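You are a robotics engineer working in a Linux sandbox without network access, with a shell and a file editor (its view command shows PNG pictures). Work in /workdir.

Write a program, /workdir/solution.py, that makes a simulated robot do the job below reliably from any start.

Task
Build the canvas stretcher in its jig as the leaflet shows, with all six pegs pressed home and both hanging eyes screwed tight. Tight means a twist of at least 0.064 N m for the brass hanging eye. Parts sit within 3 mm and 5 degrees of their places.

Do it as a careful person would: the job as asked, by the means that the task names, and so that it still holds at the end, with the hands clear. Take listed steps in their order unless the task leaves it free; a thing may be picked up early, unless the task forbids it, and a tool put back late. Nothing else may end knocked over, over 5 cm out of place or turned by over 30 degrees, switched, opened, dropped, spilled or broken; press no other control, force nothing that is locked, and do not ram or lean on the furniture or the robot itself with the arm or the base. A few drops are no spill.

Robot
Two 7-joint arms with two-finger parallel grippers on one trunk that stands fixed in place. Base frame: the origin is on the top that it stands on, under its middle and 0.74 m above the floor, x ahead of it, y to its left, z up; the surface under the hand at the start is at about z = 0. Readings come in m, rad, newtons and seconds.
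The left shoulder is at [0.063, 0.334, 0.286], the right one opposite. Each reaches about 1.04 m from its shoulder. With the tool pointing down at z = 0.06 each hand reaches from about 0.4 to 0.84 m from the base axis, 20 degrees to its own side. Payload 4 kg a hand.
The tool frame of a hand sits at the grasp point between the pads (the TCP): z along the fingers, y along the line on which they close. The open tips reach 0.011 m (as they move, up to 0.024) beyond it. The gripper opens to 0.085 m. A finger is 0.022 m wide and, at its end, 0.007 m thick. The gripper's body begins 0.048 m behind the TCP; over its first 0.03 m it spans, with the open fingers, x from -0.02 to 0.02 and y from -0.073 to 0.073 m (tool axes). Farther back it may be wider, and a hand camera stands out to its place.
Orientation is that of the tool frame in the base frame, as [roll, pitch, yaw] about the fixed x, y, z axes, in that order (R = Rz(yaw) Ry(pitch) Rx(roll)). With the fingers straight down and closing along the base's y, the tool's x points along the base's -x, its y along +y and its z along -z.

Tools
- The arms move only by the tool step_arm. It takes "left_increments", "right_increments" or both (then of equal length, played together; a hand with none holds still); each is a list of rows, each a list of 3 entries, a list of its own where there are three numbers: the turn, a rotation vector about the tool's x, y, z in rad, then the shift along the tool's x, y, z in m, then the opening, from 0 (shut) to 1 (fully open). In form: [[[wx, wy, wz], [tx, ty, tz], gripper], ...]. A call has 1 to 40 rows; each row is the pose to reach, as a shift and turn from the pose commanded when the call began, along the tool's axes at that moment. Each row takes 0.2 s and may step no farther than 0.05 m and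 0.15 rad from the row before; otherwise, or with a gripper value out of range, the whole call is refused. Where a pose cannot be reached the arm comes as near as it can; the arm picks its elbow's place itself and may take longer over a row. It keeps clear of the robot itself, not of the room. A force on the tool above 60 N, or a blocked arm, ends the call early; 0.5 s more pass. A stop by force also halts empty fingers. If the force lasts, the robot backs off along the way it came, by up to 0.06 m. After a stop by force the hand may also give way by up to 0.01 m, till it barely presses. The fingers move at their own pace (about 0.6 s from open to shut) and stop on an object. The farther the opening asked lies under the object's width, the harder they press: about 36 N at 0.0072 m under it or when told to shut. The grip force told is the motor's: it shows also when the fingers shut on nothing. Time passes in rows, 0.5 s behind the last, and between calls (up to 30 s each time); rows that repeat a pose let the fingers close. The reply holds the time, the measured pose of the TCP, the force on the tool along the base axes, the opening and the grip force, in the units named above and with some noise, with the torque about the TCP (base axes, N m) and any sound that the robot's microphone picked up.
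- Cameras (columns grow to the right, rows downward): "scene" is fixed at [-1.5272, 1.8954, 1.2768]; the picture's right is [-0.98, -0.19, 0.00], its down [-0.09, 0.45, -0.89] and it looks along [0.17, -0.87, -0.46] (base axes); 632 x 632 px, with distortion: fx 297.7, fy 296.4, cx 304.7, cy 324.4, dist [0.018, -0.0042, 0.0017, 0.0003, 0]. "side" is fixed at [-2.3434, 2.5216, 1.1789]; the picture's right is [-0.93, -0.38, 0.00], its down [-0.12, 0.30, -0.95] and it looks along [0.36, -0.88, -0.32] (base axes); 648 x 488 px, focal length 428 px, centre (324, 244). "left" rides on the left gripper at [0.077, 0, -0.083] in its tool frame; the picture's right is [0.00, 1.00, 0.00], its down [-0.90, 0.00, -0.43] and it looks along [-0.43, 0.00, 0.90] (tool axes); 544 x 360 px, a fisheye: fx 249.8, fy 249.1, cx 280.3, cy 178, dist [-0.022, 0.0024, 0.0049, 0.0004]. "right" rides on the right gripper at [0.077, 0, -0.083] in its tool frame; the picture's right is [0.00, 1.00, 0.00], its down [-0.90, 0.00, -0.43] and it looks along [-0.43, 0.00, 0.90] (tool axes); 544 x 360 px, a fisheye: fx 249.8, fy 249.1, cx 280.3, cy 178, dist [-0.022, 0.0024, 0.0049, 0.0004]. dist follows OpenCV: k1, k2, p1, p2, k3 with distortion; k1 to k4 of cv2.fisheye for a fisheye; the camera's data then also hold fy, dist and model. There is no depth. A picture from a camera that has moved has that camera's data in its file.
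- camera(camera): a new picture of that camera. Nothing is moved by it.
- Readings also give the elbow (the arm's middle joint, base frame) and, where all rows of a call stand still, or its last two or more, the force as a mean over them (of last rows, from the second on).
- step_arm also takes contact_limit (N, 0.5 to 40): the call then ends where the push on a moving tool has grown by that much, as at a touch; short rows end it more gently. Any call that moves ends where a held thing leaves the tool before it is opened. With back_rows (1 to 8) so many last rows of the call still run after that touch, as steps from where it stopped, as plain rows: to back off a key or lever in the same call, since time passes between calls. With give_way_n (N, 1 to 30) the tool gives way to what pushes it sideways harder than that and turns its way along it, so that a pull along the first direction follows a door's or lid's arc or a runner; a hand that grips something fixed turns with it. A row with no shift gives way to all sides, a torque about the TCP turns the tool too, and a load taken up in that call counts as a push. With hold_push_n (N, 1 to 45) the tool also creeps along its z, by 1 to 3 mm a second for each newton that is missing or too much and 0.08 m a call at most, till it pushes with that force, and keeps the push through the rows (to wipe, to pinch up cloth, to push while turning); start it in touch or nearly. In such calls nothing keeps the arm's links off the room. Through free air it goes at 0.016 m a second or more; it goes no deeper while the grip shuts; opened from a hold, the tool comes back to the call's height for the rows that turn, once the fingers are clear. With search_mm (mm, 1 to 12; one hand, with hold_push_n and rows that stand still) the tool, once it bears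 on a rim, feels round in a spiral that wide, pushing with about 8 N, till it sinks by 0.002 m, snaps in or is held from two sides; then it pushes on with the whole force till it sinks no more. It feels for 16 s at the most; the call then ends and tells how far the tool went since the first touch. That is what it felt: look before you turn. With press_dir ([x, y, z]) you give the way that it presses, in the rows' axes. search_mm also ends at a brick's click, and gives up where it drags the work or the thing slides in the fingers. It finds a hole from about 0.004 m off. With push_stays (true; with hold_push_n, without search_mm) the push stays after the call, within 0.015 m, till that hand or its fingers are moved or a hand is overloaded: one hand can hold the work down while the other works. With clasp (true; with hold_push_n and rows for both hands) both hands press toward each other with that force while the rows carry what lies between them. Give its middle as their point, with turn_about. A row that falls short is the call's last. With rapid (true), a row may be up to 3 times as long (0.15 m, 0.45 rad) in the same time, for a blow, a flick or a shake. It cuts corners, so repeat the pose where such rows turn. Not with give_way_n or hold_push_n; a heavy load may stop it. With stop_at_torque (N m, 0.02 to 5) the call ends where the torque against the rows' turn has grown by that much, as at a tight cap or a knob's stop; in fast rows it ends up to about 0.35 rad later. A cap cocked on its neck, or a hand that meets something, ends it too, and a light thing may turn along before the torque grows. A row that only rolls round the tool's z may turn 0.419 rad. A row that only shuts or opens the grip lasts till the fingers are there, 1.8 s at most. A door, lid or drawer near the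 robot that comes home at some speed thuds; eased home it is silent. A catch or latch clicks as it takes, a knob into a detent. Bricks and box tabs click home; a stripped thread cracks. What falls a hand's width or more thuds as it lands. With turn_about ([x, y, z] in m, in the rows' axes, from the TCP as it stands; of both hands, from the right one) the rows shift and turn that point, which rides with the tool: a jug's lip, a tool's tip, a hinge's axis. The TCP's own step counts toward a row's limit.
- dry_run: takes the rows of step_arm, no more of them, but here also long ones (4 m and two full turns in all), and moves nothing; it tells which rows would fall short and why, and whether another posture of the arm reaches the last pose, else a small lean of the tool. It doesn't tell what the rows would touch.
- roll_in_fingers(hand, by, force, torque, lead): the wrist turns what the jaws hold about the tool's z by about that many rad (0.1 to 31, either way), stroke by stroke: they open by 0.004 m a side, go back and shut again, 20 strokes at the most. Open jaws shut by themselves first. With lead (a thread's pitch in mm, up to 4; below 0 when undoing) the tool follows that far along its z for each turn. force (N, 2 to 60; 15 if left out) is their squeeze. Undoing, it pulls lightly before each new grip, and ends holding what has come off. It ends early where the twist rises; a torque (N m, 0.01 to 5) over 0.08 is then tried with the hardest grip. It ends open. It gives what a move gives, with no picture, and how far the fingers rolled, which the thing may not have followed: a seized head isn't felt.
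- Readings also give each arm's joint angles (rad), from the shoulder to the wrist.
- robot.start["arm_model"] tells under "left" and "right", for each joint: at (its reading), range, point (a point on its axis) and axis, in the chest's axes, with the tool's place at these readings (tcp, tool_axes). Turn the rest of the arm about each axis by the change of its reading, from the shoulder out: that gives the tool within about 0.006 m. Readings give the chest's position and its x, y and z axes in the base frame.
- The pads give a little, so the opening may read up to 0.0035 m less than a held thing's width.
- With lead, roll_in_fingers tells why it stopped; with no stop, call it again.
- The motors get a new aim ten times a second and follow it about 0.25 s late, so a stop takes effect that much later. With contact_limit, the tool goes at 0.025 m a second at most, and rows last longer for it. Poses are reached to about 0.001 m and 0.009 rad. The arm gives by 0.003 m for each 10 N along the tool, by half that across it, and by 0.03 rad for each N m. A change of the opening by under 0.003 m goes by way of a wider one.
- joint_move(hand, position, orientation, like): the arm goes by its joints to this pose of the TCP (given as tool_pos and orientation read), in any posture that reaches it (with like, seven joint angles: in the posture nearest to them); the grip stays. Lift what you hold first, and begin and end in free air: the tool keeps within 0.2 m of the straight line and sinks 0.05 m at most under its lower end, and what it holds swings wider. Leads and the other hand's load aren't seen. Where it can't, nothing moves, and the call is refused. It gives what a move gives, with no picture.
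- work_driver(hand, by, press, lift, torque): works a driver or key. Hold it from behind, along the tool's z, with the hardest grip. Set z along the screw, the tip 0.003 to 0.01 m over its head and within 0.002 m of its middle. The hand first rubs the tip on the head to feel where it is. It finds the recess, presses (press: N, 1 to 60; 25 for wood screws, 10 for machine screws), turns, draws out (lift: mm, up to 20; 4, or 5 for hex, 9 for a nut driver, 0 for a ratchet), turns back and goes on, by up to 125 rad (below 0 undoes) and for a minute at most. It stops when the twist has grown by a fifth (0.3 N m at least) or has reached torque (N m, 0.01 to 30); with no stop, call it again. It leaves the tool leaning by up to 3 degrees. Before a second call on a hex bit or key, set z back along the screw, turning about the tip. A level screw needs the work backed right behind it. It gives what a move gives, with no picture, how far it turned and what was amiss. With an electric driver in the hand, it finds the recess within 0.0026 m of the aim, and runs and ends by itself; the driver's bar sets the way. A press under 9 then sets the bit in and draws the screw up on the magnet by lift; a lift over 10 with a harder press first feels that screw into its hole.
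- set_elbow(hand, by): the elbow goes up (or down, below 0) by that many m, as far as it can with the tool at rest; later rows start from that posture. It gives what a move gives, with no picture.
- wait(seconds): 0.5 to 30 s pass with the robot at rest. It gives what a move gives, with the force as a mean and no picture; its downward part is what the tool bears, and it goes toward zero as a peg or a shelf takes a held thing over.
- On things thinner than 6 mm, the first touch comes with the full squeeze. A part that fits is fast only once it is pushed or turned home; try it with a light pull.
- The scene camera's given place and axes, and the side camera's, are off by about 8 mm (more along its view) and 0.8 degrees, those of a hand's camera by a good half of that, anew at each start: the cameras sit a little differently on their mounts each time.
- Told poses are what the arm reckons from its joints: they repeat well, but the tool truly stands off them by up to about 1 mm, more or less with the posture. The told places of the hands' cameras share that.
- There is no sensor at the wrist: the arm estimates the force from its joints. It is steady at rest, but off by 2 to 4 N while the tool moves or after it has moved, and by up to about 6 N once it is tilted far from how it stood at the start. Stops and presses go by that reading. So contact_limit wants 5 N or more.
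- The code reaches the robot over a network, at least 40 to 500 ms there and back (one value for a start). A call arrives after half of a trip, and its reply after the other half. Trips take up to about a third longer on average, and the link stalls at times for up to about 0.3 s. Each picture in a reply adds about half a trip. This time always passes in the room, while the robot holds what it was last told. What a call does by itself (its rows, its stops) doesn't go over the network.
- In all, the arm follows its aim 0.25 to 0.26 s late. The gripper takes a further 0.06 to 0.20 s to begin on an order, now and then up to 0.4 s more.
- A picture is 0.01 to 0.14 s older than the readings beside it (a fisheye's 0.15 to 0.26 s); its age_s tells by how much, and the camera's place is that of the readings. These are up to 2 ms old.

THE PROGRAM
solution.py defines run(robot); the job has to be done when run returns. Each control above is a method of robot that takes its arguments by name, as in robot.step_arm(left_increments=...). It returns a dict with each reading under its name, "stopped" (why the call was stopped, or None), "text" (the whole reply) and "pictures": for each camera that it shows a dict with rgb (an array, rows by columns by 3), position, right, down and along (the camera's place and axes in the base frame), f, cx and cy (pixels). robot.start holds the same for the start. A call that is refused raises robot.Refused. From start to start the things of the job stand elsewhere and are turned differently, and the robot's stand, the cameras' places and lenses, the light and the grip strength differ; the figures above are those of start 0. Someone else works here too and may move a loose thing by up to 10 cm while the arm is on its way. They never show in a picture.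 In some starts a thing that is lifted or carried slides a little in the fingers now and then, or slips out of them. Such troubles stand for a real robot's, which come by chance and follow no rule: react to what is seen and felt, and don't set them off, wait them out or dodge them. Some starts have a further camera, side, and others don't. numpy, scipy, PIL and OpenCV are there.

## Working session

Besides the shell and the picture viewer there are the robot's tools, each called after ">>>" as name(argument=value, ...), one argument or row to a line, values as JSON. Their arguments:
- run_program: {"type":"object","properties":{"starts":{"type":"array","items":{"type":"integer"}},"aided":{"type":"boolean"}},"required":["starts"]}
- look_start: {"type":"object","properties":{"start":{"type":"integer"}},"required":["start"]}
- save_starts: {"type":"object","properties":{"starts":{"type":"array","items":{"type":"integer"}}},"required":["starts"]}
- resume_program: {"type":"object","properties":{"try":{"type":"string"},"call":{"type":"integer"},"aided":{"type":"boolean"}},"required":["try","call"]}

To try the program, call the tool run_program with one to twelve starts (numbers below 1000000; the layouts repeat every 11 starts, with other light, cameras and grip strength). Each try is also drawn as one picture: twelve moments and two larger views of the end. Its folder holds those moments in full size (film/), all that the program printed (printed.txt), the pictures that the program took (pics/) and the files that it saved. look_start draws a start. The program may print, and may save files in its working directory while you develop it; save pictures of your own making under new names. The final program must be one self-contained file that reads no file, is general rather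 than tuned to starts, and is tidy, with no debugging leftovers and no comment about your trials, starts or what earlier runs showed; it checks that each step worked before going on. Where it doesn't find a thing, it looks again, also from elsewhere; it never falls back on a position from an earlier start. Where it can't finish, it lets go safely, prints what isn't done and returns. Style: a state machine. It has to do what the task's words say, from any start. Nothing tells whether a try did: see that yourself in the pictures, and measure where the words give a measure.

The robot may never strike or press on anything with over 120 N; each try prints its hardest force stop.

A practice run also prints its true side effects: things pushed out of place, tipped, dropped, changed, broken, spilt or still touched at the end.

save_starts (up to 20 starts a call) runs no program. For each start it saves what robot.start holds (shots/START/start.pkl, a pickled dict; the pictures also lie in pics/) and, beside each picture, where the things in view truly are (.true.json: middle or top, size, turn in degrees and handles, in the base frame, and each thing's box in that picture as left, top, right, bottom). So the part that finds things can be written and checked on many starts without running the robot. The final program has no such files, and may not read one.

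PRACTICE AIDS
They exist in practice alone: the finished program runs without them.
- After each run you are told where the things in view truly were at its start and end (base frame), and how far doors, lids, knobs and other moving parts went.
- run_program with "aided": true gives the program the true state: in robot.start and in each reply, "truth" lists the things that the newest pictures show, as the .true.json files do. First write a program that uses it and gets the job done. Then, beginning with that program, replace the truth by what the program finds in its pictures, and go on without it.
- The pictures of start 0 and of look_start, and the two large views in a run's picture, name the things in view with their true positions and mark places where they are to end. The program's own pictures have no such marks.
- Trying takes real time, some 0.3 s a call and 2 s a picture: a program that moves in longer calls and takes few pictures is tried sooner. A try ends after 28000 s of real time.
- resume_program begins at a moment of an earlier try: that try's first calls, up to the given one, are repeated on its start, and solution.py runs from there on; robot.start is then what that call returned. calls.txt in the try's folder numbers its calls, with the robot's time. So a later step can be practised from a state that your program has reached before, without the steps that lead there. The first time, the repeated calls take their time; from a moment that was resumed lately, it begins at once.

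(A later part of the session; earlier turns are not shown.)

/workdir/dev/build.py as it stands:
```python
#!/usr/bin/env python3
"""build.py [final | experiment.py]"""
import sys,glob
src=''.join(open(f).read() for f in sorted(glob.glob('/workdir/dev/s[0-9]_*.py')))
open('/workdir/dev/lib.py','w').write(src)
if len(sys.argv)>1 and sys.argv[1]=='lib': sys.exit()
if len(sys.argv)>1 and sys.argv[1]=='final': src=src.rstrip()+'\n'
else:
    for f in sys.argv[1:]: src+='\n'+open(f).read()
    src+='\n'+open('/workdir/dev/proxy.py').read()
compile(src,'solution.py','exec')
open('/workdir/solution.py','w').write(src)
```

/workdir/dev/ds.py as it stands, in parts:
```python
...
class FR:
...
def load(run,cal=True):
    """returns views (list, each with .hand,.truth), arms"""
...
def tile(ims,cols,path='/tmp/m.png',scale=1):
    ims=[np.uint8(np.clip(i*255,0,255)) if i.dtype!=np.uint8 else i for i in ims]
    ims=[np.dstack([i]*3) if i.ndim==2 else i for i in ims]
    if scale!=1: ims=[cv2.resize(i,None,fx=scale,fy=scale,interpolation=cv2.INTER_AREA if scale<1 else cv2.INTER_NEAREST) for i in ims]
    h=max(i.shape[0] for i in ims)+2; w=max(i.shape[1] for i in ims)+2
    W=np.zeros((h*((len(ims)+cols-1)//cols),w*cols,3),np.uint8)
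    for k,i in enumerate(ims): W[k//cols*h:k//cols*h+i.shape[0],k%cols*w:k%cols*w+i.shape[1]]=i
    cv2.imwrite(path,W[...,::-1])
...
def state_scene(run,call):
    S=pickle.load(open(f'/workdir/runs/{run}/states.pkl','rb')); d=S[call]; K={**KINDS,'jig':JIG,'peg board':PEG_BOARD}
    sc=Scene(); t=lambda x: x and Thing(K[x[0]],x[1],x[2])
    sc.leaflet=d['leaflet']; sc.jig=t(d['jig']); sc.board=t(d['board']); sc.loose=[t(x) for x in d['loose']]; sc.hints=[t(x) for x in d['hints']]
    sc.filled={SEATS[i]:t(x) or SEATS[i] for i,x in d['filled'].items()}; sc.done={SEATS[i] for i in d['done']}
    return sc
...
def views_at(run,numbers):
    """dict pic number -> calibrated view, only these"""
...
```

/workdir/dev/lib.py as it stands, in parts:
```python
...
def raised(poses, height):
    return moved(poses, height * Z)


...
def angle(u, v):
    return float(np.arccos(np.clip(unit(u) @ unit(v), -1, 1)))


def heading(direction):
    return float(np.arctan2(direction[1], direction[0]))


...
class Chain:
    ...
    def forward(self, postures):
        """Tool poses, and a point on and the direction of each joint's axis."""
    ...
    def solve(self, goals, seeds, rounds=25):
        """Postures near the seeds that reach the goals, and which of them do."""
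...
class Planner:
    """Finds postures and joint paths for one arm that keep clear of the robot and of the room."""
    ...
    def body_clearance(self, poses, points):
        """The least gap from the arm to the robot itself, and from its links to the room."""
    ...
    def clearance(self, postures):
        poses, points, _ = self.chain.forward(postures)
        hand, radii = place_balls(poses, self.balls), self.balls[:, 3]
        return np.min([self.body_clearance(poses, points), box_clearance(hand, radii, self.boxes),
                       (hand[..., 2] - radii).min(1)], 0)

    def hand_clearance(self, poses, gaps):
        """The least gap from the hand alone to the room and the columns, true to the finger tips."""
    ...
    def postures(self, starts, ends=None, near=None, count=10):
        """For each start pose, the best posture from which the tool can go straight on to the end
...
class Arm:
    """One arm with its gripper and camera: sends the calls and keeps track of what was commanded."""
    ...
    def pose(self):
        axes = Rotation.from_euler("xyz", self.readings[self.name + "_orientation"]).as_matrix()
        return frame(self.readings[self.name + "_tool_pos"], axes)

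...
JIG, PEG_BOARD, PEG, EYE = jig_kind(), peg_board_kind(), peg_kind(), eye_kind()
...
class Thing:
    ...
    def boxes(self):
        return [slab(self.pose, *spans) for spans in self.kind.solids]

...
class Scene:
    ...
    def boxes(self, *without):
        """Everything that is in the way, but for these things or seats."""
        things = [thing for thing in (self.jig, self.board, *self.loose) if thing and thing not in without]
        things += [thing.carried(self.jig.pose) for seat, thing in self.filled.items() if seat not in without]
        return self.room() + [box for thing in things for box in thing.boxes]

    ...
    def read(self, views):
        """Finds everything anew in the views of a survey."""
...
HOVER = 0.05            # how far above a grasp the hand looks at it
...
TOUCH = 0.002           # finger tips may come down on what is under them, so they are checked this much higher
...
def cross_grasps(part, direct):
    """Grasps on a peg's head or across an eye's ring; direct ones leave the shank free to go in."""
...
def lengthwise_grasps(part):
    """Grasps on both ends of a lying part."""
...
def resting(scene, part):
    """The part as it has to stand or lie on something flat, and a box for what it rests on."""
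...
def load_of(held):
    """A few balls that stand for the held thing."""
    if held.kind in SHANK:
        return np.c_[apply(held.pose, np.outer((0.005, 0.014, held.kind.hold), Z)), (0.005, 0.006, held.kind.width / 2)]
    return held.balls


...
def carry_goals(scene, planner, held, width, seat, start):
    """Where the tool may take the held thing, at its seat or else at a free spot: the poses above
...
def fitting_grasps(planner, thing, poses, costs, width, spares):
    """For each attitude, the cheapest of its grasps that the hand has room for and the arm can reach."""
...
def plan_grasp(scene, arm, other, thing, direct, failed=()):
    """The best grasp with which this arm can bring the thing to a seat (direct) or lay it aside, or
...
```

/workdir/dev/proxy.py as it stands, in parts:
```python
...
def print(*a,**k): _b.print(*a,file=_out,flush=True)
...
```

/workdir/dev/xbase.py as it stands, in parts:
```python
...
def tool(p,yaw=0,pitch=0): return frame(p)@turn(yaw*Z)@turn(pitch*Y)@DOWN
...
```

```bash
cd /workdir && cat dev/probe.py | head -120; cat dev/cap.py; cat /tmp/a49.py; cat /tmp/h3.py
```

```text
# ---- development instrumentation (not part of the final program)
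_NAMES={'long bar on its side':'long stretcher bar','short bar on its side':'short stretcher bar','brace on its side':'narrow cross brace','peg':'wooden peg','eye':'brass hanging eye','long bar':'long stretcher bar','short bar':'short stretcher bar','brace':'narrow cross brace','jig':'stretcher jig','peg board':'peg board'}
_T=[]; _JOB=[]
def _d(t):
    if t is None: return 'None'
    c=t.centre; s='%s q%.2f %s yaw%.1f tilt%.1f'%(t.kind.name,t.quality,(c*1e3).round(1),np.degrees(heading(t.pose[:3,0])),np.degrees(angle(t.pose[:3,2],Z)))
    U=[u for u in _T if u['name']==_NAMES[t.kind.name] and 'yaw' in u]
    if U:
        u=min(U,key=lambda u:np.linalg.norm(c-u['centre'])); s+=' | err %s true yaw %d tilt %d'%(((c-u['centre'])*1e3).round(1),u['yaw'],u['tilt'])
    return s
def _wrap(owner,name,after=None,before=None):
    f=owner[name] if isinstance(owner,dict) else getattr(owner,name)
    def g(*a,**k):
        if before: before(*a,**k)
        r=f(*a,**k)
        if after: after(r,*a,**k)
        return r
    g.__name__=name
    if isinstance(owner,dict): owner[name]=g
    else: setattr(owner,name,g)
def _state(name):
    def b(self):
        _JOB[:]=[self]; print('==',name,'t',self.hands.arm.readings['time_s'],'call',self.hands.arm.robot._n,self.hands.arm.name,'seat',SEATS.index(self.seat) if self.seat else None)
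    _wrap(Job,name,before=b)
for _n in 'survey drag examine plan pick right_eye lay_bar check_bar insert press screw set_down recover finish give_up'.split(): _state(_n)
_loud=[False]
def _fit(r,*a,**k):
    if _loud[0]: print('    fit',_d(r),'moved',((r.centre-Thing(r.kind,a[2]).centre)*1e3).round(1))
_wrap(globals(),'fit_thing',_fit); _wrap(globals(),'fit_part',_fit)
def _noisy(owner,name):
    f=getattr(owner,name)
    def g(*a,**k):
        old=_loud[0]; _loud[0]=not _quiet[0]
        if _loud[0]: print('   ',name)
        try: return f(*a,**k)
        finally: _loud[0]=old
    setattr(owner,name,g)
_quiet=[False]
for _o,_n in ((Scene,'follow'),(Scene,'hole_in'),(Scene,'seen_again'),(Scene,'bar_in'),(Scene,'part_in'),(Hands,'regard')): _noisy(_o,_n)
_read=Scene.read
def _read2(self,views):
    _quiet[0]=True
    try: _read(self,views)
    finally: _quiet[0]=False
    _T[:]=[u for T in _ALL[-len(views):] for u in T]
    for t in [self.jig,self.board]+self.loose+self.hints: print('    seen',_d(t))
    print('    filled',[SEATS.index(s) for s in self.filled],'done',[SEATS.index(s) for s in self.done])
Scene.read=_read2
_ALL=[]
_wrap(Job,'examine',lambda r,self: print('    examined',_d(self.thing)))
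def _g(r,self):
    g=self.grasp; hp=apply(g.held.pose,g.thing.kind.hold*Z)
    print('    grasp cost %.1f lean %d gap %d width %d pad %.1f,%.1f seat %s'%(g.cost,np.degrees(angle(g.pose[:3,2],-Z)),g.gap*1e3,g.width*1e3,hp[0]*1e3,(tip_reach(g.width)-hp[2])*1e3,g.seat and SEATS.index(g.seat)))
_wrap(Job,'plan',_g)
_wrap(Arm,'touch_down',lambda r,self,goal,*a: print('    touch_down ends %.1f above, off %s'%(r*1e3,((self.pose-goal)[:2,3]*1e3).round(1))))
_wrap(Job,'note',before=lambda self,t: (_TROUBLES.append('%d:%s'%(self.hands.arm.robot._n,str(t)[:50])),print('!! TROUBLE',t)))
_TROUBLES=[]
import pickle as _pk, os as _os
_KINDS={k.name:k for k in (LONG_BAR,SHORT_BAR,BRACE,PEG,EYE,JIG,PEG_BOARD,*ON_SIDE.values())}
_STATES={}
def _dump(job):
    sc=job.scene; t=lambda th: th and (th.kind.name,th.pose.copy(),th.quality)
    _STATES[job.hands.arm.robot._n]=dict(leaflet=sc.leaflet,jig=t(sc.jig),board=t(sc.board),loose=[t(x) for x in sc.loose],hints=[t(x) for x in sc.hints],
        filled={SEATS.index(s):None if th is s else t(th) for s,th in sc.filled.items()},done=[SEATS.index(s) for s in sc.done],outdated=job.outdated,
        fix={a.name:(a.camera_fix,a.cast,a.opening,a.aim) for a in (job.hands.arm,job.hands.other)},active=job.hands.arm.name,turned=[job.turned[h] for h in HOLES],start=_START[0])
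    _pk.dump(_STATES,open('states.pkl','wb'))
def _restore(job,d):
    sc=job.scene; t=lambda x: x and Thing(_KINDS[x[0]],x[1],x[2]); h=job.hands
    sc.leaflet=d['leaflet']; sc.jig=t(d['jig']); sc.board=t(d['board']); sc.loose=[t(x) for x in d['loose']]; sc.hints=[t(x) for x in d['hints']]
    sc.filled={SEATS[i]:t(x) or SEATS[i] for i,x in d['filled'].items()}; sc.done={SEATS[i] for i in d['done']}; job.outdated=d['outdated']
    if h.arm.name!=d['active']: h.arm,h.other=h.other,h.arm
    for a in (h.arm,h.other):
        a.camera_fix,a.cast,o,aim=d['fix'][a.name]
        if o is not None: a.opening,a.aim=o,aim
    job.turned=dict(zip(HOLES,d['turned'])); job.first_views=[]
_wrap(Job,'choose',before=_dump)
_START=[None]
def run(robot):
    d=None
    if 'RESUME' in globals():
        d=_pk.load(open('/workdir/runs/%s/states.pkl'%RESUME[0],'rb'))[RESUME[1]]
        robot.start={**d['start'],**{a:b for a,b in robot.start.items() if a!='pictures'}}; robot._log[0]=('start',{},dict(robot.start)); robot._n=RESUME[1]
    _START[0]={**robot.start,'pictures':{a:b for a,b in robot.start['pictures'].items() if a in('left','right')}}
    job=Job(robot)
    if d:
        _restore(job,d); first=[job.survey]
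        def once():
            del job.survey; return job.choose
        job.survey=once
        if 'experiment' in globals(): return experiment(job)
    job.run()
# ---- development: ends a try that loops
_note=Job.note
def _note2(self,t):
    _note(self,t)
    if self.hands.arm.readings['time_s']>2600: self.setbacks=99
Job.note=_note2
from ds import *
sc=state_scene('025_start49',1045)
st,rd=pickle.load(open('/tmp/arms49.pkl','rb')); arms={h:Arm(FR(st),h,rd) for h in('left','right')}
peg=sc.loose[0]
pl=Planner(arms['right'],arms['left'],sc.boxes(peg),0)
way,poses,costs=plan_drag(sc,pl,peg); print(way,len(poses))
if not len(poses): poses=np.array([DOWN]);costs=np.zeros(1)
q,e=pl.postures(raised(poses,0.04),poses,count=6); i=np.argmin(e+costs); print(np.isfinite(e).sum(),costs[i],e[i],poses[i].round(3))
print('lowest tip',apply(poses[i],finger_points(0))[:,2].min(), apply(poses[i],finger_points(0))[apply(poses[i],finger_points(0))[:,2].argmin()], peg.centre)
sc=state_scene('025_start46',819); e=min(sc.loose,key=lambda t:abs(t.centre[1]-0.06)); print(e.centre,sc.gap_under(e),sc.on_jig(e),sc.may_be_loose(e))
for d in (True,False):
    g=plan_grasp(sc,arms['left'],arms['right'],e,d); print(d,g and (g.cost,g.pose.round(3),g.seat and SEATS.index(g.seat)))

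sc=state_scene('025_start49',1045); g=plan_grasp(sc,arms['right'],arms['left'],sc.loose[0],False); print(g and (g.cost,g.pose.round(3)))
from ds import *
import sys; sys.path.insert(0,'/tmp')
from h2 import D,mk
rows=[]
def fitit(v,prior,pivots,pv):
    grip=inverse(inverse(v.tool)@prior)@frame(apply(inverse(v.tool)@prior,PEG.hold*Z))
    st=springs((2.5,2.5,2.5),(1.5,pv,1.5),grip)
    fits=[fit_part([v],PEG,prior@grip@turn(p*DEG*Y)@inverse(grip),st) for p in pivots]; fits[0].quality+=0.03
    b=best_of(fits,-1)
    return fit_part([v],PEG,b.pose,st) if len(pivots)>1 else b
for run,call,d,c,g in D:
    v=mk(d); slant=np.degrees(angle(v.tool[:3,2],-Z))
    if slant<25 and len(rows)%4: pass
    prior=frame(c-0.01425*Z); T=[t for t in (v.truth or []) if t['name']=='wooden peg' and np.linalg.norm(t['centre']-c)<0.012]
    base=v.maps['peg'].copy(); r=[slant]
    for dark,piv,pv in ((None,(0,-20,20),10),(None,(0,),3),((4.0,3.7),(0,-20,20),10),((4.0,3.7),(0,),10),((4.0,3.7),(0,),3),((4.2,3.8),(0,),3)):
        v.maps['peg']=base if dark is None else np.maximum(base,ramp(v.light,*dark)*v.free)
        f=fitit(v,prior,piv,pv); tip=f.pose[:3,3]; e=np.nan,np.nan
        if T:
            tt=np.array(T[0]['centre'])-0.01425*Z; s=unit(tt-v.eye); dd=tip-tt; e=np.linalg.norm(dd-(dd@s)*s)*1e3,np.linalg.norm(dd[:2])*1e3
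        r+=[f.quality,np.degrees(angle(f.pose[:3,2],Z)),*e]
    rows.append(r)
R=np.array(rows); np.set_printoptions(linewidth=200,suppress=True)
for name,sel in (('slant<25',R[:,0]<25),('25-55',(R[:,0]>=25)&(R[:,0]<55)),('>55',R[:,0]>=55)):
    print(name,sel.sum(),np.isfinite(R[sel,3]).sum())
    for k in range(6):
        A=R[sel][:,1+4*k:5+4*k]; print('  ',k,'q p10 %.2f'%np.percentile(A[:,0],10),'tilt',np.percentile(A[:,1],[50,90,100]).round(1),'perp',np.nanpercentile(A[:,2],[50,90,100]).round(1),'xy',np.nanpercentile(A[:,3],[50,90,100]).round(1))
```

```bash
cd /workdir && dev/tds 026_start62 | tail -70 | cut -c1-220
```

```text
026_start62  SV B0:5,0, B1:0, B2:0, B3:0, B4:-0, I5:0,-2,-8, I6:0,-7, I7:-0,-7, I8:-0,-7, I9:-0,-6,-7, I10:-1,-8, R I11:-8, !! SD SV R I11:-1,-8, !! !! SV !! SV !! SV SD !! SV !! SV SV !! SV !! SV !! !! !! SV !! !! SV !!
```

```bash
cd /workdir && awk '/^== examine/{n++} n>=7' runs/026_start62/out.txt | grep -v "^    fit\|follow\|hole_in" | cut -c1-200 | head -90
```

```text
== examine t 619.2 call 393 right seat None
  #394 joint_move r  t 621.0 [0.4472, -0.3755, 0.0968] F [1.1, -0.6, -0.6] M [0.16, 0.17, 0.05] gap 0.0 28.1
  #396 camera r pic 58
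  #397 joint_move r  t 626.1 [0.4616, -0.3922, 0.0981] F [0.1, -1.3, 1.7] M [0.22, 0.05, 0.03] gap 0.0 28.8
  #399 camera r pic 59
    examined eye q0.87 [ 457.6 -392.1   10.4] yaw78.5 tilt96.5
== plan t 627.2 call 399 right seat None
    grasp cost 3.9 lean 0 gap 36 width 22 pad -6.0,3.3 seat 11
== pick t 627.2 call 399 right seat 11
  #400 step_arm r  t 629.3 [0.4614, -0.3917, 0.0981] F [-0.4, -1.7, 1.7] M [0.31, -0.08, 0.0] gap 0.036 0.2
  #401 joint_move r  t 630.4 [0.4706, -0.3947, 0.0798] F [-0.3, -0.2, 2.1] M [-0.02, -0.12, 0.0] gap 0.036 0.1
  #403 camera r pic 60
    seen_again
  #404 step_arm r  t 632.7 [0.4698, -0.3949, 0.0595] F [0.9, -1.5, 2.3] M [0.19, 0.04, 0.05] gap 0.036 0.0
  #405 step_arm r {'contact_limit': 6} t 635.9 [0.4703, -0.3947, 0.0345] F [0.9, -1.6, 1.3] M [0.18, 0.16, 0.09] gap 0.036 0.1
    touch_down ends -0.3 above, off [0.2 0.2]
  #406 step_arm r  t 636.9 [0.4704, -0.395, 0.0348] F [1.1, -1.7, 0.6] M [0.22, 0.18, 0.06] gap 0.036 0.1
  #407 step_arm r {'contact_limit': 6} t 638.6 [0.4703, -0.3948, 0.0287] F [0.3, -1.4, 1.3] M [0.13, 0.09, 0.11] gap 0.036 0.1
     >> stopped in row 4 (right hand): the force on the tool changed by as much as was asked; the commanded pose now lies on the row's line, as far along as the tool got
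    touch_down ends -1.1 above, off [0.2 0.1]
  #408 step_arm r  t 639.8 [0.4706, -0.3947, 0.03] F [0.9, -1.5, 3.5] M [0.26, 0.07, 0.13] gap 0.022 39.2
  #409 step_arm r  t 641.0 [0.4703, -0.3952, 0.0795] F [0.4, -0.2, -0.7] M [0.01, 0.1, 0.06] gap 0.022 38.6
== right_eye t 641.0 call 409 right seat 11
  #410 joint_move r  t 644.5 [0.4328, -0.2134, 0.0938] F [0.7, -2.3, 1.3] M [0.17, -0.06, 0.07] gap 0.022 38.7
  #411 joint_move r  t 647.8 [0.4042, -0.0776, 0.0984] F [1.3, -2.7, -0.2] M [0.21, 0.14, 0.24] gap 0.022 39.0
  #412 joint_move r  t 649.8 [0.394, -0.0317, 0.0934] F [1.3, -2.5, 2.2] M [0.0, 0.27, 0.33] gap 0.022 38.5
    regard
  #414 camera r pic 61
  #415 step_arm r {'contact_limit': 20} t 657.0 [0.3918, -0.0345, 0.1058] F [1.2, -0.1, -0.9] M [0.08, 0.18, 0.01] gap 0.022 39.0
== insert t 657.0 call 415 right seat 11
  #416 joint_move r  t 658.6 [0.3495, 0.0825, 0.1047] F [0.4, -1.3, 0.5] M [0.16, 0.07, 0.24] gap 0.022 38.9
    regard
  #418 camera r pic 62
  #419 joint_move r  t 661.2 [0.3472, 0.0845, 0.1031] F [1.7, 0.3, 1.7] M [-0.09, 0.21, 0.16] gap 0.022 39.1
    regard
  #421 camera r pic 63
  #422 step_arm r  t 663.3 [0.3348, 0.0846, 0.0903] F [1.0, 0.4, 1.8] M [-0.06, 0.2, 0.03] gap 0.022 39.3
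  #423 step_arm r {'contact_limit': 6} t 665.7 [0.3351, 0.085, 0.0738] F [0.6, -0.9, 1.3] M [0.24, 0.03, 0.2] gap 0.022 38.7
    touch_down ends -8.2 above, off [ 0.3 -0.1]
  #424 step_arm r  t 666.5 [0.3346, 0.0847, 0.0784] F [0.6, 0.4, -1.1] M [0.02, 0.04, -0.01] gap 0.022 38.7
insert: the eye does not meet the frame where it should
!! TROUBLE the eye does not meet the frame where it should
== recover t 666.5 call 424 right seat 11
  #425 step_arm r  t 667.5 [0.3346, 0.0855, 0.1104] F [1.3, -1.0, 0.3] M [0.16, 0.19, -0.05] gap 0.022 39.0
== set_down t 667.5 call 425 right seat 11
  #426 joint_move r  t 670.7 [0.4508, 0.1823, 0.0978] F [0.6, -1.9, 0.6] M [0.05, 0.2, 0.09] gap 0.022 38.9
  #427 joint_move r  t 672.6 [0.5296, 0.2476, 0.0779] F [1.6, -2.0, 0.8] M [-0.15, 0.16, 0.42] gap 0.022 39.0
  #428 step_arm r {'contact_limit': 6} t 678.1 [0.5296, 0.2478, 0.0362] F [1.3, -0.9, 3.2] M [-0.39, 0.14, 0.34] gap 0.022 38.8
     >> stopped in row 24 (right hand): the force on the tool changed by as much as was asked; the commanded pose now lies on the row's line, as far along as the tool got
    touch_down ends 8.2 above, off [-0.2  0.1]
  #429 step_arm r  t 679.1 [0.5296, 0.2478, 0.0361] F [1.0, -1.3, 2.9] M [-0.37, 0.14, 0.28] gap 0.0332 0.0
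  #430 step_arm r  t 680.3 [0.5292, 0.247, 0.0865] F [1.2, -0.9, 1.4] M [-0.21, 0.16, 0.03] gap 0.0332 0.0
== survey t 680.3 call 430 right seat 11
  #431 step_arm r  t 681.4 [0.5293, 0.2472, 0.0863] F [1.8, -1.4, 1.5] M [-0.17, 0.17, 0.13] gap 0.0848 0.1
  #432 joint_move r  t 684.7 [0.4906, -0.1567, 0.1968] F [0.9, -1.6, 0.1] M [0.12, 0.2, 0.03] gap 0.0848 0.1
  #433 joint_move r  t 686.8 [0.4587, -0.4923, 0.1924] F [1.6, -0.4, -1.5] M [0.04, 0.23, 0.0] gap 0.0848 0.0
  #435 camera r pic 64
  #436 joint_move r  t 690.4 [0.5541, -0.4117, 0.1931] F [-0.5, -1.7, 0.2] M [0.15, 0.04, 0.08] gap 0.0848 0.1
  #438 camera r pic 65
  #439 joint_move r  t 693.0 [0.4919, -0.2973, 0.1947] F [1.2, -1.7, 0.0] M [0.32, 0.07, 0.06] gap 0.0848 0.0
  #441 camera r pic 66
  #442 joint_move r  t 696.5 [0.2659, -0.1197, 0.1869] F [0.3, -1.0, -0.1] M [0.17, 0.03, 0.13] gap 0.0848 0.1
  #444 camera r pic 67
  #445 joint_move r  t 708.1 [0.2408, -0.4027, 0.174] F [0.9, -0.5, 1.3] M [0.16, 0.22, -0.04] gap 0.0848 0.1
  #447 camera r pic 68
  #448 joint_move r  t 715.8 [0.2078, -0.3689, 0.1749] F [0.7, 0.1, -1.0] M [-0.06, 0.02, -0.13] gap 0.0848 0.1
  #450 camera r pic 69
  #451 joint_move r  t 720.4 [0.3796, -0.4261, 0.1875] F [-0.5, -0.6, -0.6] M [0.04, 0.14, 0.07] gap 0.0848 0.1
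  #453 camera r pic 70
  #454 joint_move r  t 723.8 [0.2491, -0.6203, 0.2007] F [1.0, -0.2, -0.1] M [0.12, 0.14, 0.04] gap 0.0848 0.1
  #455 step_arm l  t 725.0 [0.2497, 0.5498, 0.1999] F [-1.7, -1.5, 0.3] M [0.28, -0.28, 0.09] gap 0.0852 0.1
  #456 joint_move l  t 729.7 [0.2897, 0.0742, 0.2439] F [-0.6, -0.2, -0.2] M [0.02, 0.04, 0.03] gap 0.0852 0.1
  #457 joint_move l  t 731.9 [0.3018, -0.0615, 0.1884] F [-0.8, -0.5, 0.9] M [0.16, -0.06, 0.07] gap 0.0852 0.0
  #459 camera l pic 71
  #460 joint_move l  t 735.8 [0.4032, 0.2616, 0.1905] F [-2.6, -0.6, -0.2] M [0.03, -0.29, 0.09] gap 0.0852 0.0
  #462 camera l pic 72
  #463 joint_move l  t 749.6 [0.3307, 0.4416, 0.1802] F [-0.8, -0.4, -0.8] M [0.15, -0.05, -0.15] gap 0.0852 0.2
  #465 camera l pic 73
  #466 joint_move l  t 752.7 [0.2081, 0.3826, 0.18] F [-0.5, -0.1, -0.9] M [0.08, -0.02, 0.14] gap 0.0852 0.1
  #468 camera l pic 74
  #469 joint_move l  t 759.4 [0.2627, 0.0948, 0.1833] F [-1.6, 0.5, -0.3] M [0.0, -0.17, 0.1] gap 0.0852 0.0
  #471 camera l pic 75
  #472 joint_move l  t 762.9 [0.3088, 0.2035, 0.1951] F [-1.6, -0.5, -0.7] M [0.02, -0.2, 0.08] gap 0.0852 0.1
  #474 camera l pic 76
    seen jig q0.89 [352.9 -60.    9.1] yaw0.1 tilt0.0
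    seen peg board q0.99 [ 343.2 -450.2   12.5] yaw-0.0 tilt0.0
    seen eye q0.89 [ 235.6 -542.5    2.4] yaw-135.6 tilt94.9
    seen eye q0.46 [422.9 -34.3  41.2] yaw65.1 tilt131.0
    filled [0, 1, 2, 3, 4, 5, 6, 7, 8, 9, 10] done [2, 8, 9, 3, 5, 10, 1, 0, 6, 7, 4]
== examine t 764.0 call 474 left seat None
```

```bash
cd /workdir && cat > /tmp/a62.py <<'E'
from ds import *
V=views_at('026_start62',[60,61,62,63])
ims=[]
for i in (60,61,62,63):
    v=V[i]; ims.append(v.rgb[120:340,170:390])
    print(i,[ (t['name'],np.round(np.array(t['centre'])*1e3,1),t.get('yaw'),t.get('tilt')) for t in v.truth or [] if 'eye' in t['name']], (v.tool[:3,3]*1e3).round(1), v.tool[:3,0].round(2))
tile(ims,2,scale=2.5)
E
dev/py /tmp/a62.py; grep -A12 "^== right_eye t 641" runs/026_start62/out.txt | cut -c1-200; grep -A32 "^== insert t 657" runs/026_start62/out.txt | grep fit | cut -c1-200
```

```text
60 [] [ 470.8 -394.7   79.9] [ 0.98 -0.19  0.  ]
61 [] [394.  -31.7  93.4] [0.   0.68 0.73]
62 [] [349.6  82.5 105.2] [-0.34  0.94  0.  ]
63 [] [347.   84.7 103.3] [-0.58  0.8  -0.18]
== right_eye t 641.0 call 409 right seat 11
  #410 joint_move r  t 644.5 [0.4328, -0.2134, 0.0938] F [0.7, -2.3, 1.3] M [0.17, -0.06, 0.07] gap 0.022 38.7
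  #411 joint_move r  t 647.8 [0.4042, -0.0776, 0.0984] F [1.3, -2.7, -0.2] M [0.21, 0.14, 0.24] gap 0.022 39.0
  #412 joint_move r  t 649.8 [0.394, -0.0317, 0.0934] F [1.3, -2.5, 2.2] M [0.0, 0.27, 0.33] gap 0.022 38.5
    regard
  #414 camera r pic 61
    fit eye q0.85 [394.5 -27.3  68.2] yaw177.4 tilt45.7 moved [ 0.5 -0.1 -1.3]
    fit eye q0.82 [394.5 -27.8  68.5] yaw177.0 tilt52.1 moved [ 0.4  0.8 -3.4]
    fit eye q0.81 [394.4 -26.5  68.3] yaw177.5 tilt37.9 moved [ 0.3 -1.5  0.6]
    fit eye q0.84 [394.6 -27.   67.3] yaw175.9 tilt43.8 moved [ 0.1  0.3 -0.8]
    follow
    fit jig q0.96 [352.7 -61.    9.5] yaw-0.2 tilt0.0 moved [-1.6 -0.3  1. ]
  #415 step_arm r {'contact_limit': 20} t 657.0 [0.3918, -0.0345, 0.1058] F [1.2, -0.1, -0.9] M [0.08, 0.18, 0.01] gap 0.022 39.0
    fit eye q0.56 [352.   76.4  76. ] yaw23.2 tilt8.1 moved [-1.1  1.   0.2]
    fit eye q0.44 [352.7  75.3  77.4] yaw27.3 tilt1.6 moved [-1.4  2.5  1. ]
    fit eye q0.57 [351.8  77.   75.6] yaw21.9 tilt14.4 moved [-0.4 -0.9 -0.7]
    fit eye q0.57 [351.7  76.7  75.9] yaw23.5 tilt10.8 moved [-0.3  0.4 -0.1]
    fit eye q0.58 [353.5  75.   75.6] yaw42.3 tilt1.0 moved [ 0.3 -0.1 -0.1]
    fit eye q0.56 [353.9  74.7  76.5] yaw46.6 tilt7.6 moved [-1.   1.7  0.3]
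    fit eye q0.57 [353.   75.8  75.3] yaw40.4 tilt8.1 moved [ 1.3 -1.6 -0.8]
    fit eye q0.58 [353.6  74.9  75.5] yaw44.9 tilt1.4 moved [ 0.1 -0.1 -0.1]
    fit jig q0.83 [353.4 -60.6  10.5] yaw-0.3 tilt0.0 moved [0.7 0.4 2. ]
    fit short bar q0.97 [353.7  75.8  26. ] yaw0.0 tilt0.0 moved [-0.3 -0.   0. ]
```

View /tmp/m.png

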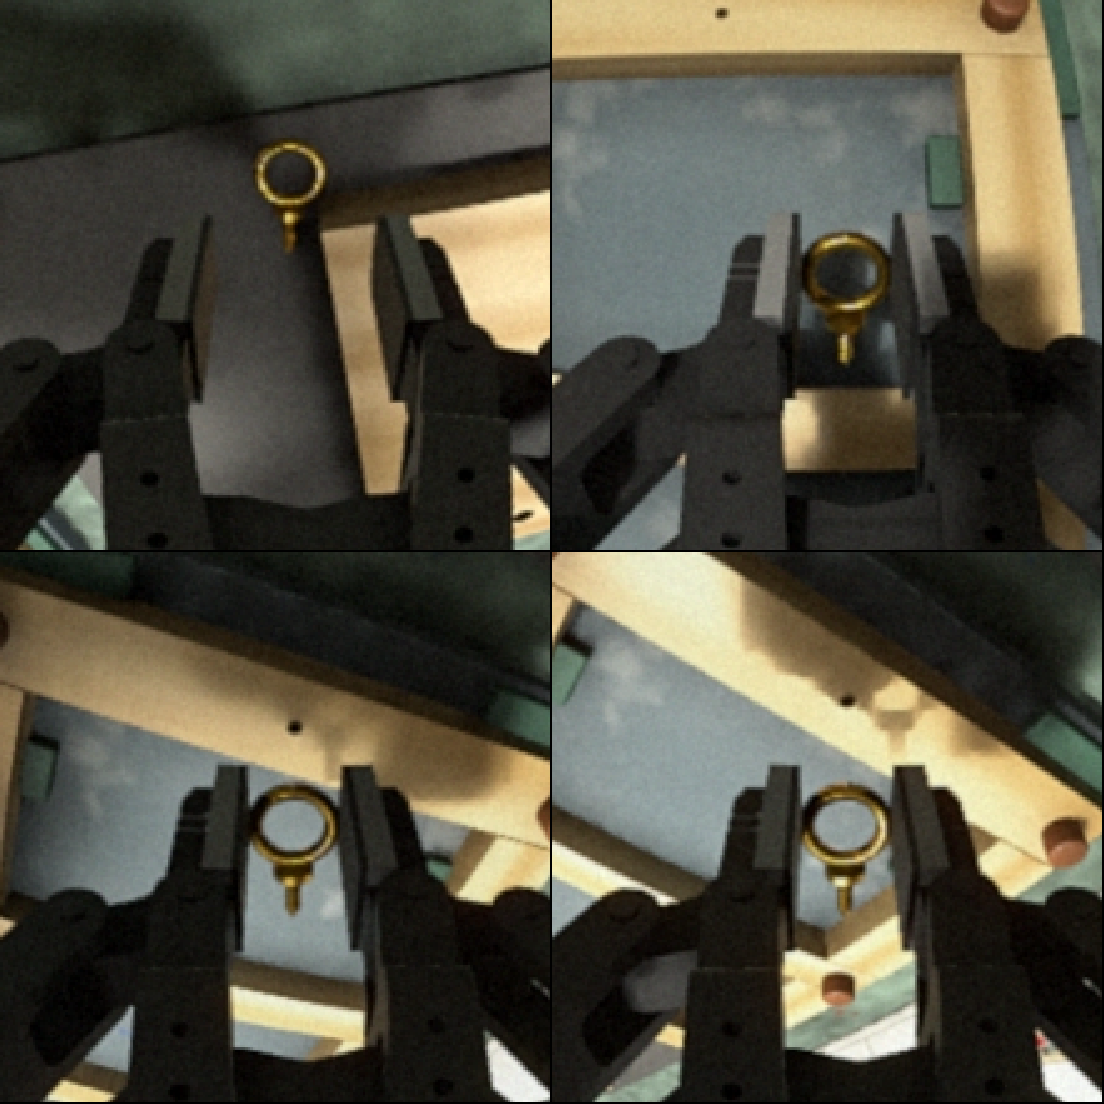

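```bash
cd /workdir && for r in 54 61; do echo; grep -n "TROUBLE\|^== survey\|^== drag" runs/026_start$r/out.txt | cut -c1-130 | tail -32; done; cat > /tmp/a54.py <<'E'
from ds import *
for run in ('026_start54','026_start61'):
    S=pickle.load(open(f'/workdir/runs/{run}/states.pkl','rb'))
    for k in sorted(S)[-14:]:
        d=S[k]; print(run,k,(d['leaflet'][:2,3]*1e3).round(),[(x[0],(x[1][:3,3]*1e3).round().tolist(),round(float(np.degrees(angle(x[1][:3,2],Z))))) for x in d['loose'] if x[0]=='peg'])
E
dev/py /tmp/a54.py
```

```text
1:== survey t 0.0 call 0 left seat None
283:!! TROUBLE the peg is not where it was seen
286:== survey t 311.7 call 180 right seat None
558:!! TROUBLE the peg does not stand in its hole
561:== survey t 644.9 call 363 right seat 7
822:!! TROUBLE the peg does not stand in its hole
825:== survey t 941.5 call 534 left seat 9
894:!! TROUBLE the right arm cannot get there
985:!! TROUBLE the peg does not stand in its hole
988:== survey t 1166.8 call 651 left seat 9
1197:!! TROUBLE no hand gets at the peg
1215:!! TROUBLE no hand gets at the peg
1218:== survey t 1457.1 call 806 left seat None
1255:== drag t 1537.7 call 849 right seat None
1260:!! TROUBLE no hand gets there
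1280:!! TROUBLE no hand gets at the peg
1297:!! TROUBLE no hand gets at the peg
1300:== survey t 1619.7 call 880 left seat None
1340:== drag t 1694.1 call 923 right seat None
1345:!! TROUBLE no hand gets there
1367:!! TROUBLE no hand gets at the peg
1385:!! TROUBLE no hand gets at the peg
1388:== survey t 1797.6 call 957 left seat None
1425:!! TROUBLE no peg is to be seen
1428:== survey t 1886.1 call 1001 right seat None
1463:!! TROUBLE no peg is to be seen
1466:== survey t 1977.4 call 1042 left seat None
1511:!! TROUBLE the peg is not where it was seen
1515:!! TROUBLE no peg is to be seen
1518:== survey t 2077.3 call 1094 right seat None
1566:!! TROUBLE the peg is not where it was seen
1570:!! TROUBLE no peg is to be seen

64:== survey t 113.4 call 50 left seat 0
808:!! TROUBLE stopped (right hand): the held thing left the tool; the commanded pose is now the measured one
811:== survey t 896.8 call 510 right seat 10
863:!! TROUBLE no hand gets at the peg
877:!! TROUBLE no hand gets at the peg
880:== survey t 1046.9 call 571 left seat None
916:== drag t 1141.6 call 612 right seat None
921:!! TROUBLE no hand gets there
936:!! TROUBLE no hand gets at the peg
950:!! TROUBLE no hand gets at the peg
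953:== survey t 1203.0 call 635 left seat None
998:!! TROUBLE the peg is not where it was seen
1002:!! TROUBLE no peg is to be seen
1005:== survey t 1296.5 call 686 right seat None
1040:== drag t 1394.3 call 727 left seat None
1046:!! TROUBLE no hand gets there
1061:!! TROUBLE no hand gets at the peg
1075:!! TROUBLE no hand gets at the peg
1078:== survey t 1454.3 call 751 left seat None
1116:== drag t 1533.4 call 794 right seat None
1121:!! TROUBLE no hand gets there
1135:!! TROUBLE no hand gets at the peg
1149:!! TROUBLE no hand gets at the peg
1152:== survey t 1584.2 call 816 left seat None
1190:== drag t 1663.4 call 859 right seat None
1195:!! TROUBLE no hand gets there
1209:!! TROUBLE no hand gets at the peg
1223:!! TROUBLE no hand gets at the peg
1226:== survey t 1714.9 call 881 left seat None
1266:== drag t 1813.2 call 924 right seat None
1271:!! TROUBLE no hand gets there
1286:!! TROUBLE no hand gets at the peg
026_start54 880 [507. -51.] [('peg', [48.0, -261.0, 29.0], 178)]
026_start54 923 [507. -51.] [('peg', [48.0, -260.0, 30.0], 177)]
026_start54 927 [507. -51.] [('peg', [48.0, -260.0, 30.0], 177)]
026_start54 944 [507. -51.] [('peg', [48.0, -261.0, 29.0], 178)]
026_start54 957 [507. -51.] [('peg', [48.0, -261.0, 29.0], 177)]
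026_start54 1000 [507. -51.] []
026_start54 1001 [507. -51.] []
026_start54 1041 [507. -51.] []
026_start54 1042 [507. -51.] []
026_start54 1082 [507. -51.] []
026_start54 1093 [507. -51.] []
026_start54 1094 [507. -51.] []
026_start54 1134 [507. -51.] []
026_start54 1145 [507. -51.] []
026_start61 727 [555. -87.] [('peg', [673.0, -320.0, 10.0], 95)]
026_start61 732 [555. -87.] [('peg', [673.0, -320.0, 10.0], 95)]
026_start61 742 [555. -87.] [('peg', [674.0, -319.0, 8.0], 90)]
026_start61 751 [555. -87.] [('peg', [674.0, -319.0, 7.0], 89)]
026_start61 794 [555. -87.] [('peg', [672.0, -321.0, 11.0], 93)]
026_start61 798 [555. -87.] [('peg', [672.0, -321.0, 11.0], 93)]
026_start61 807 [555. -87.] [('peg', [675.0, -319.0, 7.0], 87)]
026_start61 816 [555. -87.] [('peg', [674.0, -319.0, 8.0], 89)]
026_start61 859 [555. -87.] [('peg', [674.0, -320.0, 9.0], 93)]
026_start61 863 [555. -87.] [('peg', [674.0, -320.0, 9.0], 93)]
026_start61 872 [555. -87.] [('peg', [675.0, -319.0, 7.0], 88)]
026_start61 881 [555. -87.] [('peg', [674.0, -319.0, 8.0], 89)]
026_start61 924 [555. -87.] [('peg', [673.0, -322.0, 11.0], 98)]
026_start61 928 [555. -87.] [('peg', [673.0, -322.0, 11.0], 98)]
```

```bash
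cd /workdir && cat > /tmp/a54.py <<'E'
from ds import *
import pickle
out={}
for run,call in (('026_start54',880),('026_start61',751)):
    L=pickle.load(open(f'/workdir/runs/{run}/log.pkl','rb')); st=L[0][2]; rd=dict(st)
    for n,k,r in L[1:call+1]: rd.update(r.get('state',r))
    st={k:v for k,v in st.items() if k!='pictures'}; rd.pop('pictures',None)
    out[run]=(call,st,rd); del L
pickle.dump(out,open('/tmp/stuck.pkl','wb'))
E
dev/py /tmp/a54.py; cat > /tmp/a55.py <<'E'
from ds import *
for run,(call,st,rd) in pickle.load(open('/tmp/stuck.pkl','rb')).items():
    sc=state_scene(run,call); arms={h:Arm(FR(st),h,rd) for h in('left','right')}
    peg=[t for t in sc.loose if t.kind is PEG][0]; print(run,peg.centre,peg.pose[:3,2],sc.leaflet[:2,3],np.degrees(heading(sc.leaflet[:3,0])))
    for h,o in (('right','left'),('left','right')):
        thing,floor=resting(sc,peg); pl=Planner(arms[h],arms[o],sc.boxes(peg)+[floor],0.03)
        for name,(poses,costs),w in (('direct',cross_grasps(thing,True),0.016),('aside',cross_grasps(thing,False),0.016),('length',lengthwise_grasps(thing),0.0285)):
            u=np.isfinite(costs)
            if not u.any(): print(h,name,'none'); continue
            room=pl.hand_clearance(raised(poses[u],TOUCH),(w,w+0.008))
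            P=poses[u][room>0.0004]
            P=P[::max(1,len(P)//150)]
            if not len(P): print(h,name,u.sum(),'no room',room.max()); continue
            seeds=pl.chain.seeds(P,8); q,good=pl.chain.solve(np.repeat(raised(P,HOVER),8,0),seeds.reshape(-1,7))
            cl=pl.clearance(q[good]) if good.any() else np.zeros(1)
            ps,pts,_=pl.chain.forward(q[good])
            bc=pl.body_clearance(ps,pts) if good.any() else np.zeros(1)
            print(h,name,u.sum(),'room',(room>0.0004).sum(),'max',room.max().round(4),'ik',good.sum(),'clear max',cl.max().round(4),'body',bc.max().round(4),'postures',np.isfinite(pl.postures(raised(P,HOVER),P,count=6)[1]).sum())
E
dev/py /tmp/a55.py
```

```text
026_start54 [ 0.04770475 -0.26101746  0.01443792] [-0.01467914  0.02941889 -0.99945938] [ 0.507 -0.051] 0.0
right direct none
right aside 3696 room 666 max 0.0057 ik 946 clear max 0.0072 body 0.0072 postures 0
right length none
left direct none
left aside 3696 room 666 max 0.0057 ik 1185 clear max 0.0113 body 0.0113 postures 0
left length none
026_start61 [ 0.68647154 -0.32669877  0.00777537] [ 0.84450178 -0.53507962  0.02250651] [ 0.555 -0.087] 0.0
right direct 334 no room -5.238655602397141e-05
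right aside 1416 no room 0.0003058219255516713
right length 1726 room 213 max 0.0052 ik 1219 clear max 0.0113 body 0.1552 postures 36
left direct 334 no room -5.238655602397141e-05
left aside 1416 no room 0.0003058219255516713
left length 1726 room 213 max 0.0052 ik 0 clear max 0.0 body 0.0 postures 0
```

```bash
cd /workdir && cat > /tmp/a56.py <<'E'
from ds import *
D=pickle.load(open('/tmp/stuck.pkl','rb'))
run='026_start61'; call,st,rd=D[run]
sc=state_scene(run,call); arms={h:Arm(FR(st),h,rd) for h in('left','right')}
peg=[t for t in sc.loose if t.kind is PEG][0]
arm,other=arms['right'],arms['left']
print(arm.pose[:3,3],other.pose[:3,3])
thing,floor=resting(sc,peg); boxes=sc.boxes(peg); pl=Planner(arm,other,boxes+[floor],0.03)
G=fitting_grasps(pl,thing,*lengthwise_grasps(thing),0.0285,(0.012,0.007)); print(len(G),[round(g.cost,1) for g in G])
for g in G[:5]:
    carrying=Planner(arm,other,boxes,g.width,load_of(g.held))
    hov,costs,ends=carry_goals(sc,carrying,g.held,g.width,None,thing.centre); print(len(hov),g.pose.round(2)[:3,2], len(hov) and carrying.postures(hov,ends,g.posture,count=6)[1].min())
g=plan_grasp(sc,arm,other,peg,False); print(g and g.cost)
E
dev/py /tmp/a56.py; sed -n 850,880p runs/026_start61/out.txt | cut -c1-160;  grep -n "examined" runs/026_start61/out.txt | tail -12
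```

```text
[ 0.2498 -0.6195  0.2002] [0.2495 0.5495 0.2205]
0 []
None
    seen eye q0.35 [   4.9 -154.3   46.4] yaw-115.6 tilt128.4
    filled [0, 1, 2, 3, 4, 5, 6, 7, 8, 9] done [2, 8, 9, 3, 5, 1, 0, 6, 7, 4]
== examine t 990.9 call 553 left seat None
  #554 joint_move l  t 1006.4 [0.2501, 0.5502, 0.2005] F [0.2, -1.1, -1.1] M [0.08, 0.0, 0.02] gap 0.0848 0.0
  #555 joint_move r  t 1019.9 [0.662, -0.3688, 0.0849] F [-0.6, -1.7, -2.2] M [0.06, -0.1, -0.08] gap 0.0853 0.1
  #557 camera r pic 88
  #558 joint_move r  t 1023.5 [0.6541, -0.3841, 0.0699] F [-0.2, -2.1, -2.1] M [0.27, 0.0, 0.18] gap 0.0853 0.0
  #560 camera r pic 89
    follow
    examined peg q0.95 [ 686.4 -326.7    7.8] yaw57.3 tilt88.0
== plan t 1024.8 call 560 right seat None
  #561 joint_move r  t 1029.6 [0.249, -0.6198, 0.2008] F [0.9, 0.0, -1.1] M [-0.19, 0.17, 0.03] gap 0.0853 0.0
plan: no hand gets at the peg
!! TROUBLE no hand gets at the peg
== recover t 1029.6 call 561 left seat None
  #562 step_arm l  t 1031.3 [0.2495, 0.5499, 0.2197] F [0.5, -0.2, -0.9] M [0.04, 0.02, -0.27] gap 0.0848 0.0
== examine t 1031.3 call 562 left seat None
  #563 joint_move l  t 1032.4 [0.2495, 0.5503, 0.2001] F [0.9, -0.7, 1.5] M [0.09, 0.16, -0.06] gap 0.0848 0.0
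  #564 joint_move r  t 1035.6 [0.6628, -0.3675, 0.0822] F [-0.1, -2.2, -1.3] M [0.34, 0.06, 0.18] gap 0.0853 0.0
  #566 camera r pic 90
  #567 joint_move r  t 1039.2 [0.6543, -0.3837, 0.0678] F [-0.4, -2.3, -3.4] M [0.32, -0.11, 0.11] gap 0.0853 0.0
  #569 camera r pic 91
    follow
    examined peg q0.95 [ 686.4 -327.     7.7] yaw57.3 tilt88.4
== plan t 1040.5 call 569 right seat None
  #570 joint_move r  t 1045.3 [0.2493, -0.6198, 0.2002] F [1.0, -1.2, -0.4] M [0.1, 0.14, 0.07] gap 0.0853 0.0
plan: no hand gets at the peg
!! TROUBLE no hand gets at the peg
== recover t 1045.3 call 570 left seat None
  #571 step_arm l  t 1046.9 [0.2501, 0.5499, 0.22] F [0.8, 0.3, -0.5] M [-0.02, 0.17, -0.29] gap 0.0848 0.1
== survey t 1046.9 call 571 left seat None
787:    examined peg q0.96 [ 386.8 -606.7    7.9] yaw-132.8 tilt89.8
859:    examined peg q0.95 [ 686.4 -326.7    7.8] yaw57.3 tilt88.0
873:    examined peg q0.95 [ 686.4 -327.     7.7] yaw57.3 tilt88.4
932:    examined peg q0.95 [ 686.4 -326.8    7.8] yaw57.2 tilt88.2
946:    examined peg q0.95 [ 686.5 -326.7    7.8] yaw57.5 tilt88.3
1057:    examined peg q0.95 [ 686.4 -326.8    7.9] yaw58.1 tilt90.3
1071:    examined peg q0.95 [ 686.5 -326.7    7.8] yaw57.6 tilt88.7
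1131:    examined peg q0.94 [ 686.5 -326.9    7.7] yaw57.2 tilt87.1
1145:    examined peg q0.95 [ 686.4 -326.7    7.8] yaw57.5 tilt89.0
1205:    examined peg q0.95 [ 686.5 -326.7    7.8] yaw57.0 tilt88.0
1219:    examined peg q0.95 [ 686.4 -326.9    7.9] yaw57.1 tilt88.9
1282:    examined peg q0.95 [ 686.5 -326.9    7.8] yaw57.5 tilt88.0
```

```bash
cd /workdir && cat > /tmp/a57.py <<'E'
from ds import *
import re
t=open('/workdir/runs/026_start61/out.txt').read().split('\n')
n=[int(re.search(r'pic (\d+)',l)[1]) for l in t[850:880] if 'camera' in l]
print(n)
V=views_at('026_start61',n); tile([v.rgb for v in V.values()],2)
E
dev/py /tmp/a57.py
```

```text
[88, 89, 90, 91]
```

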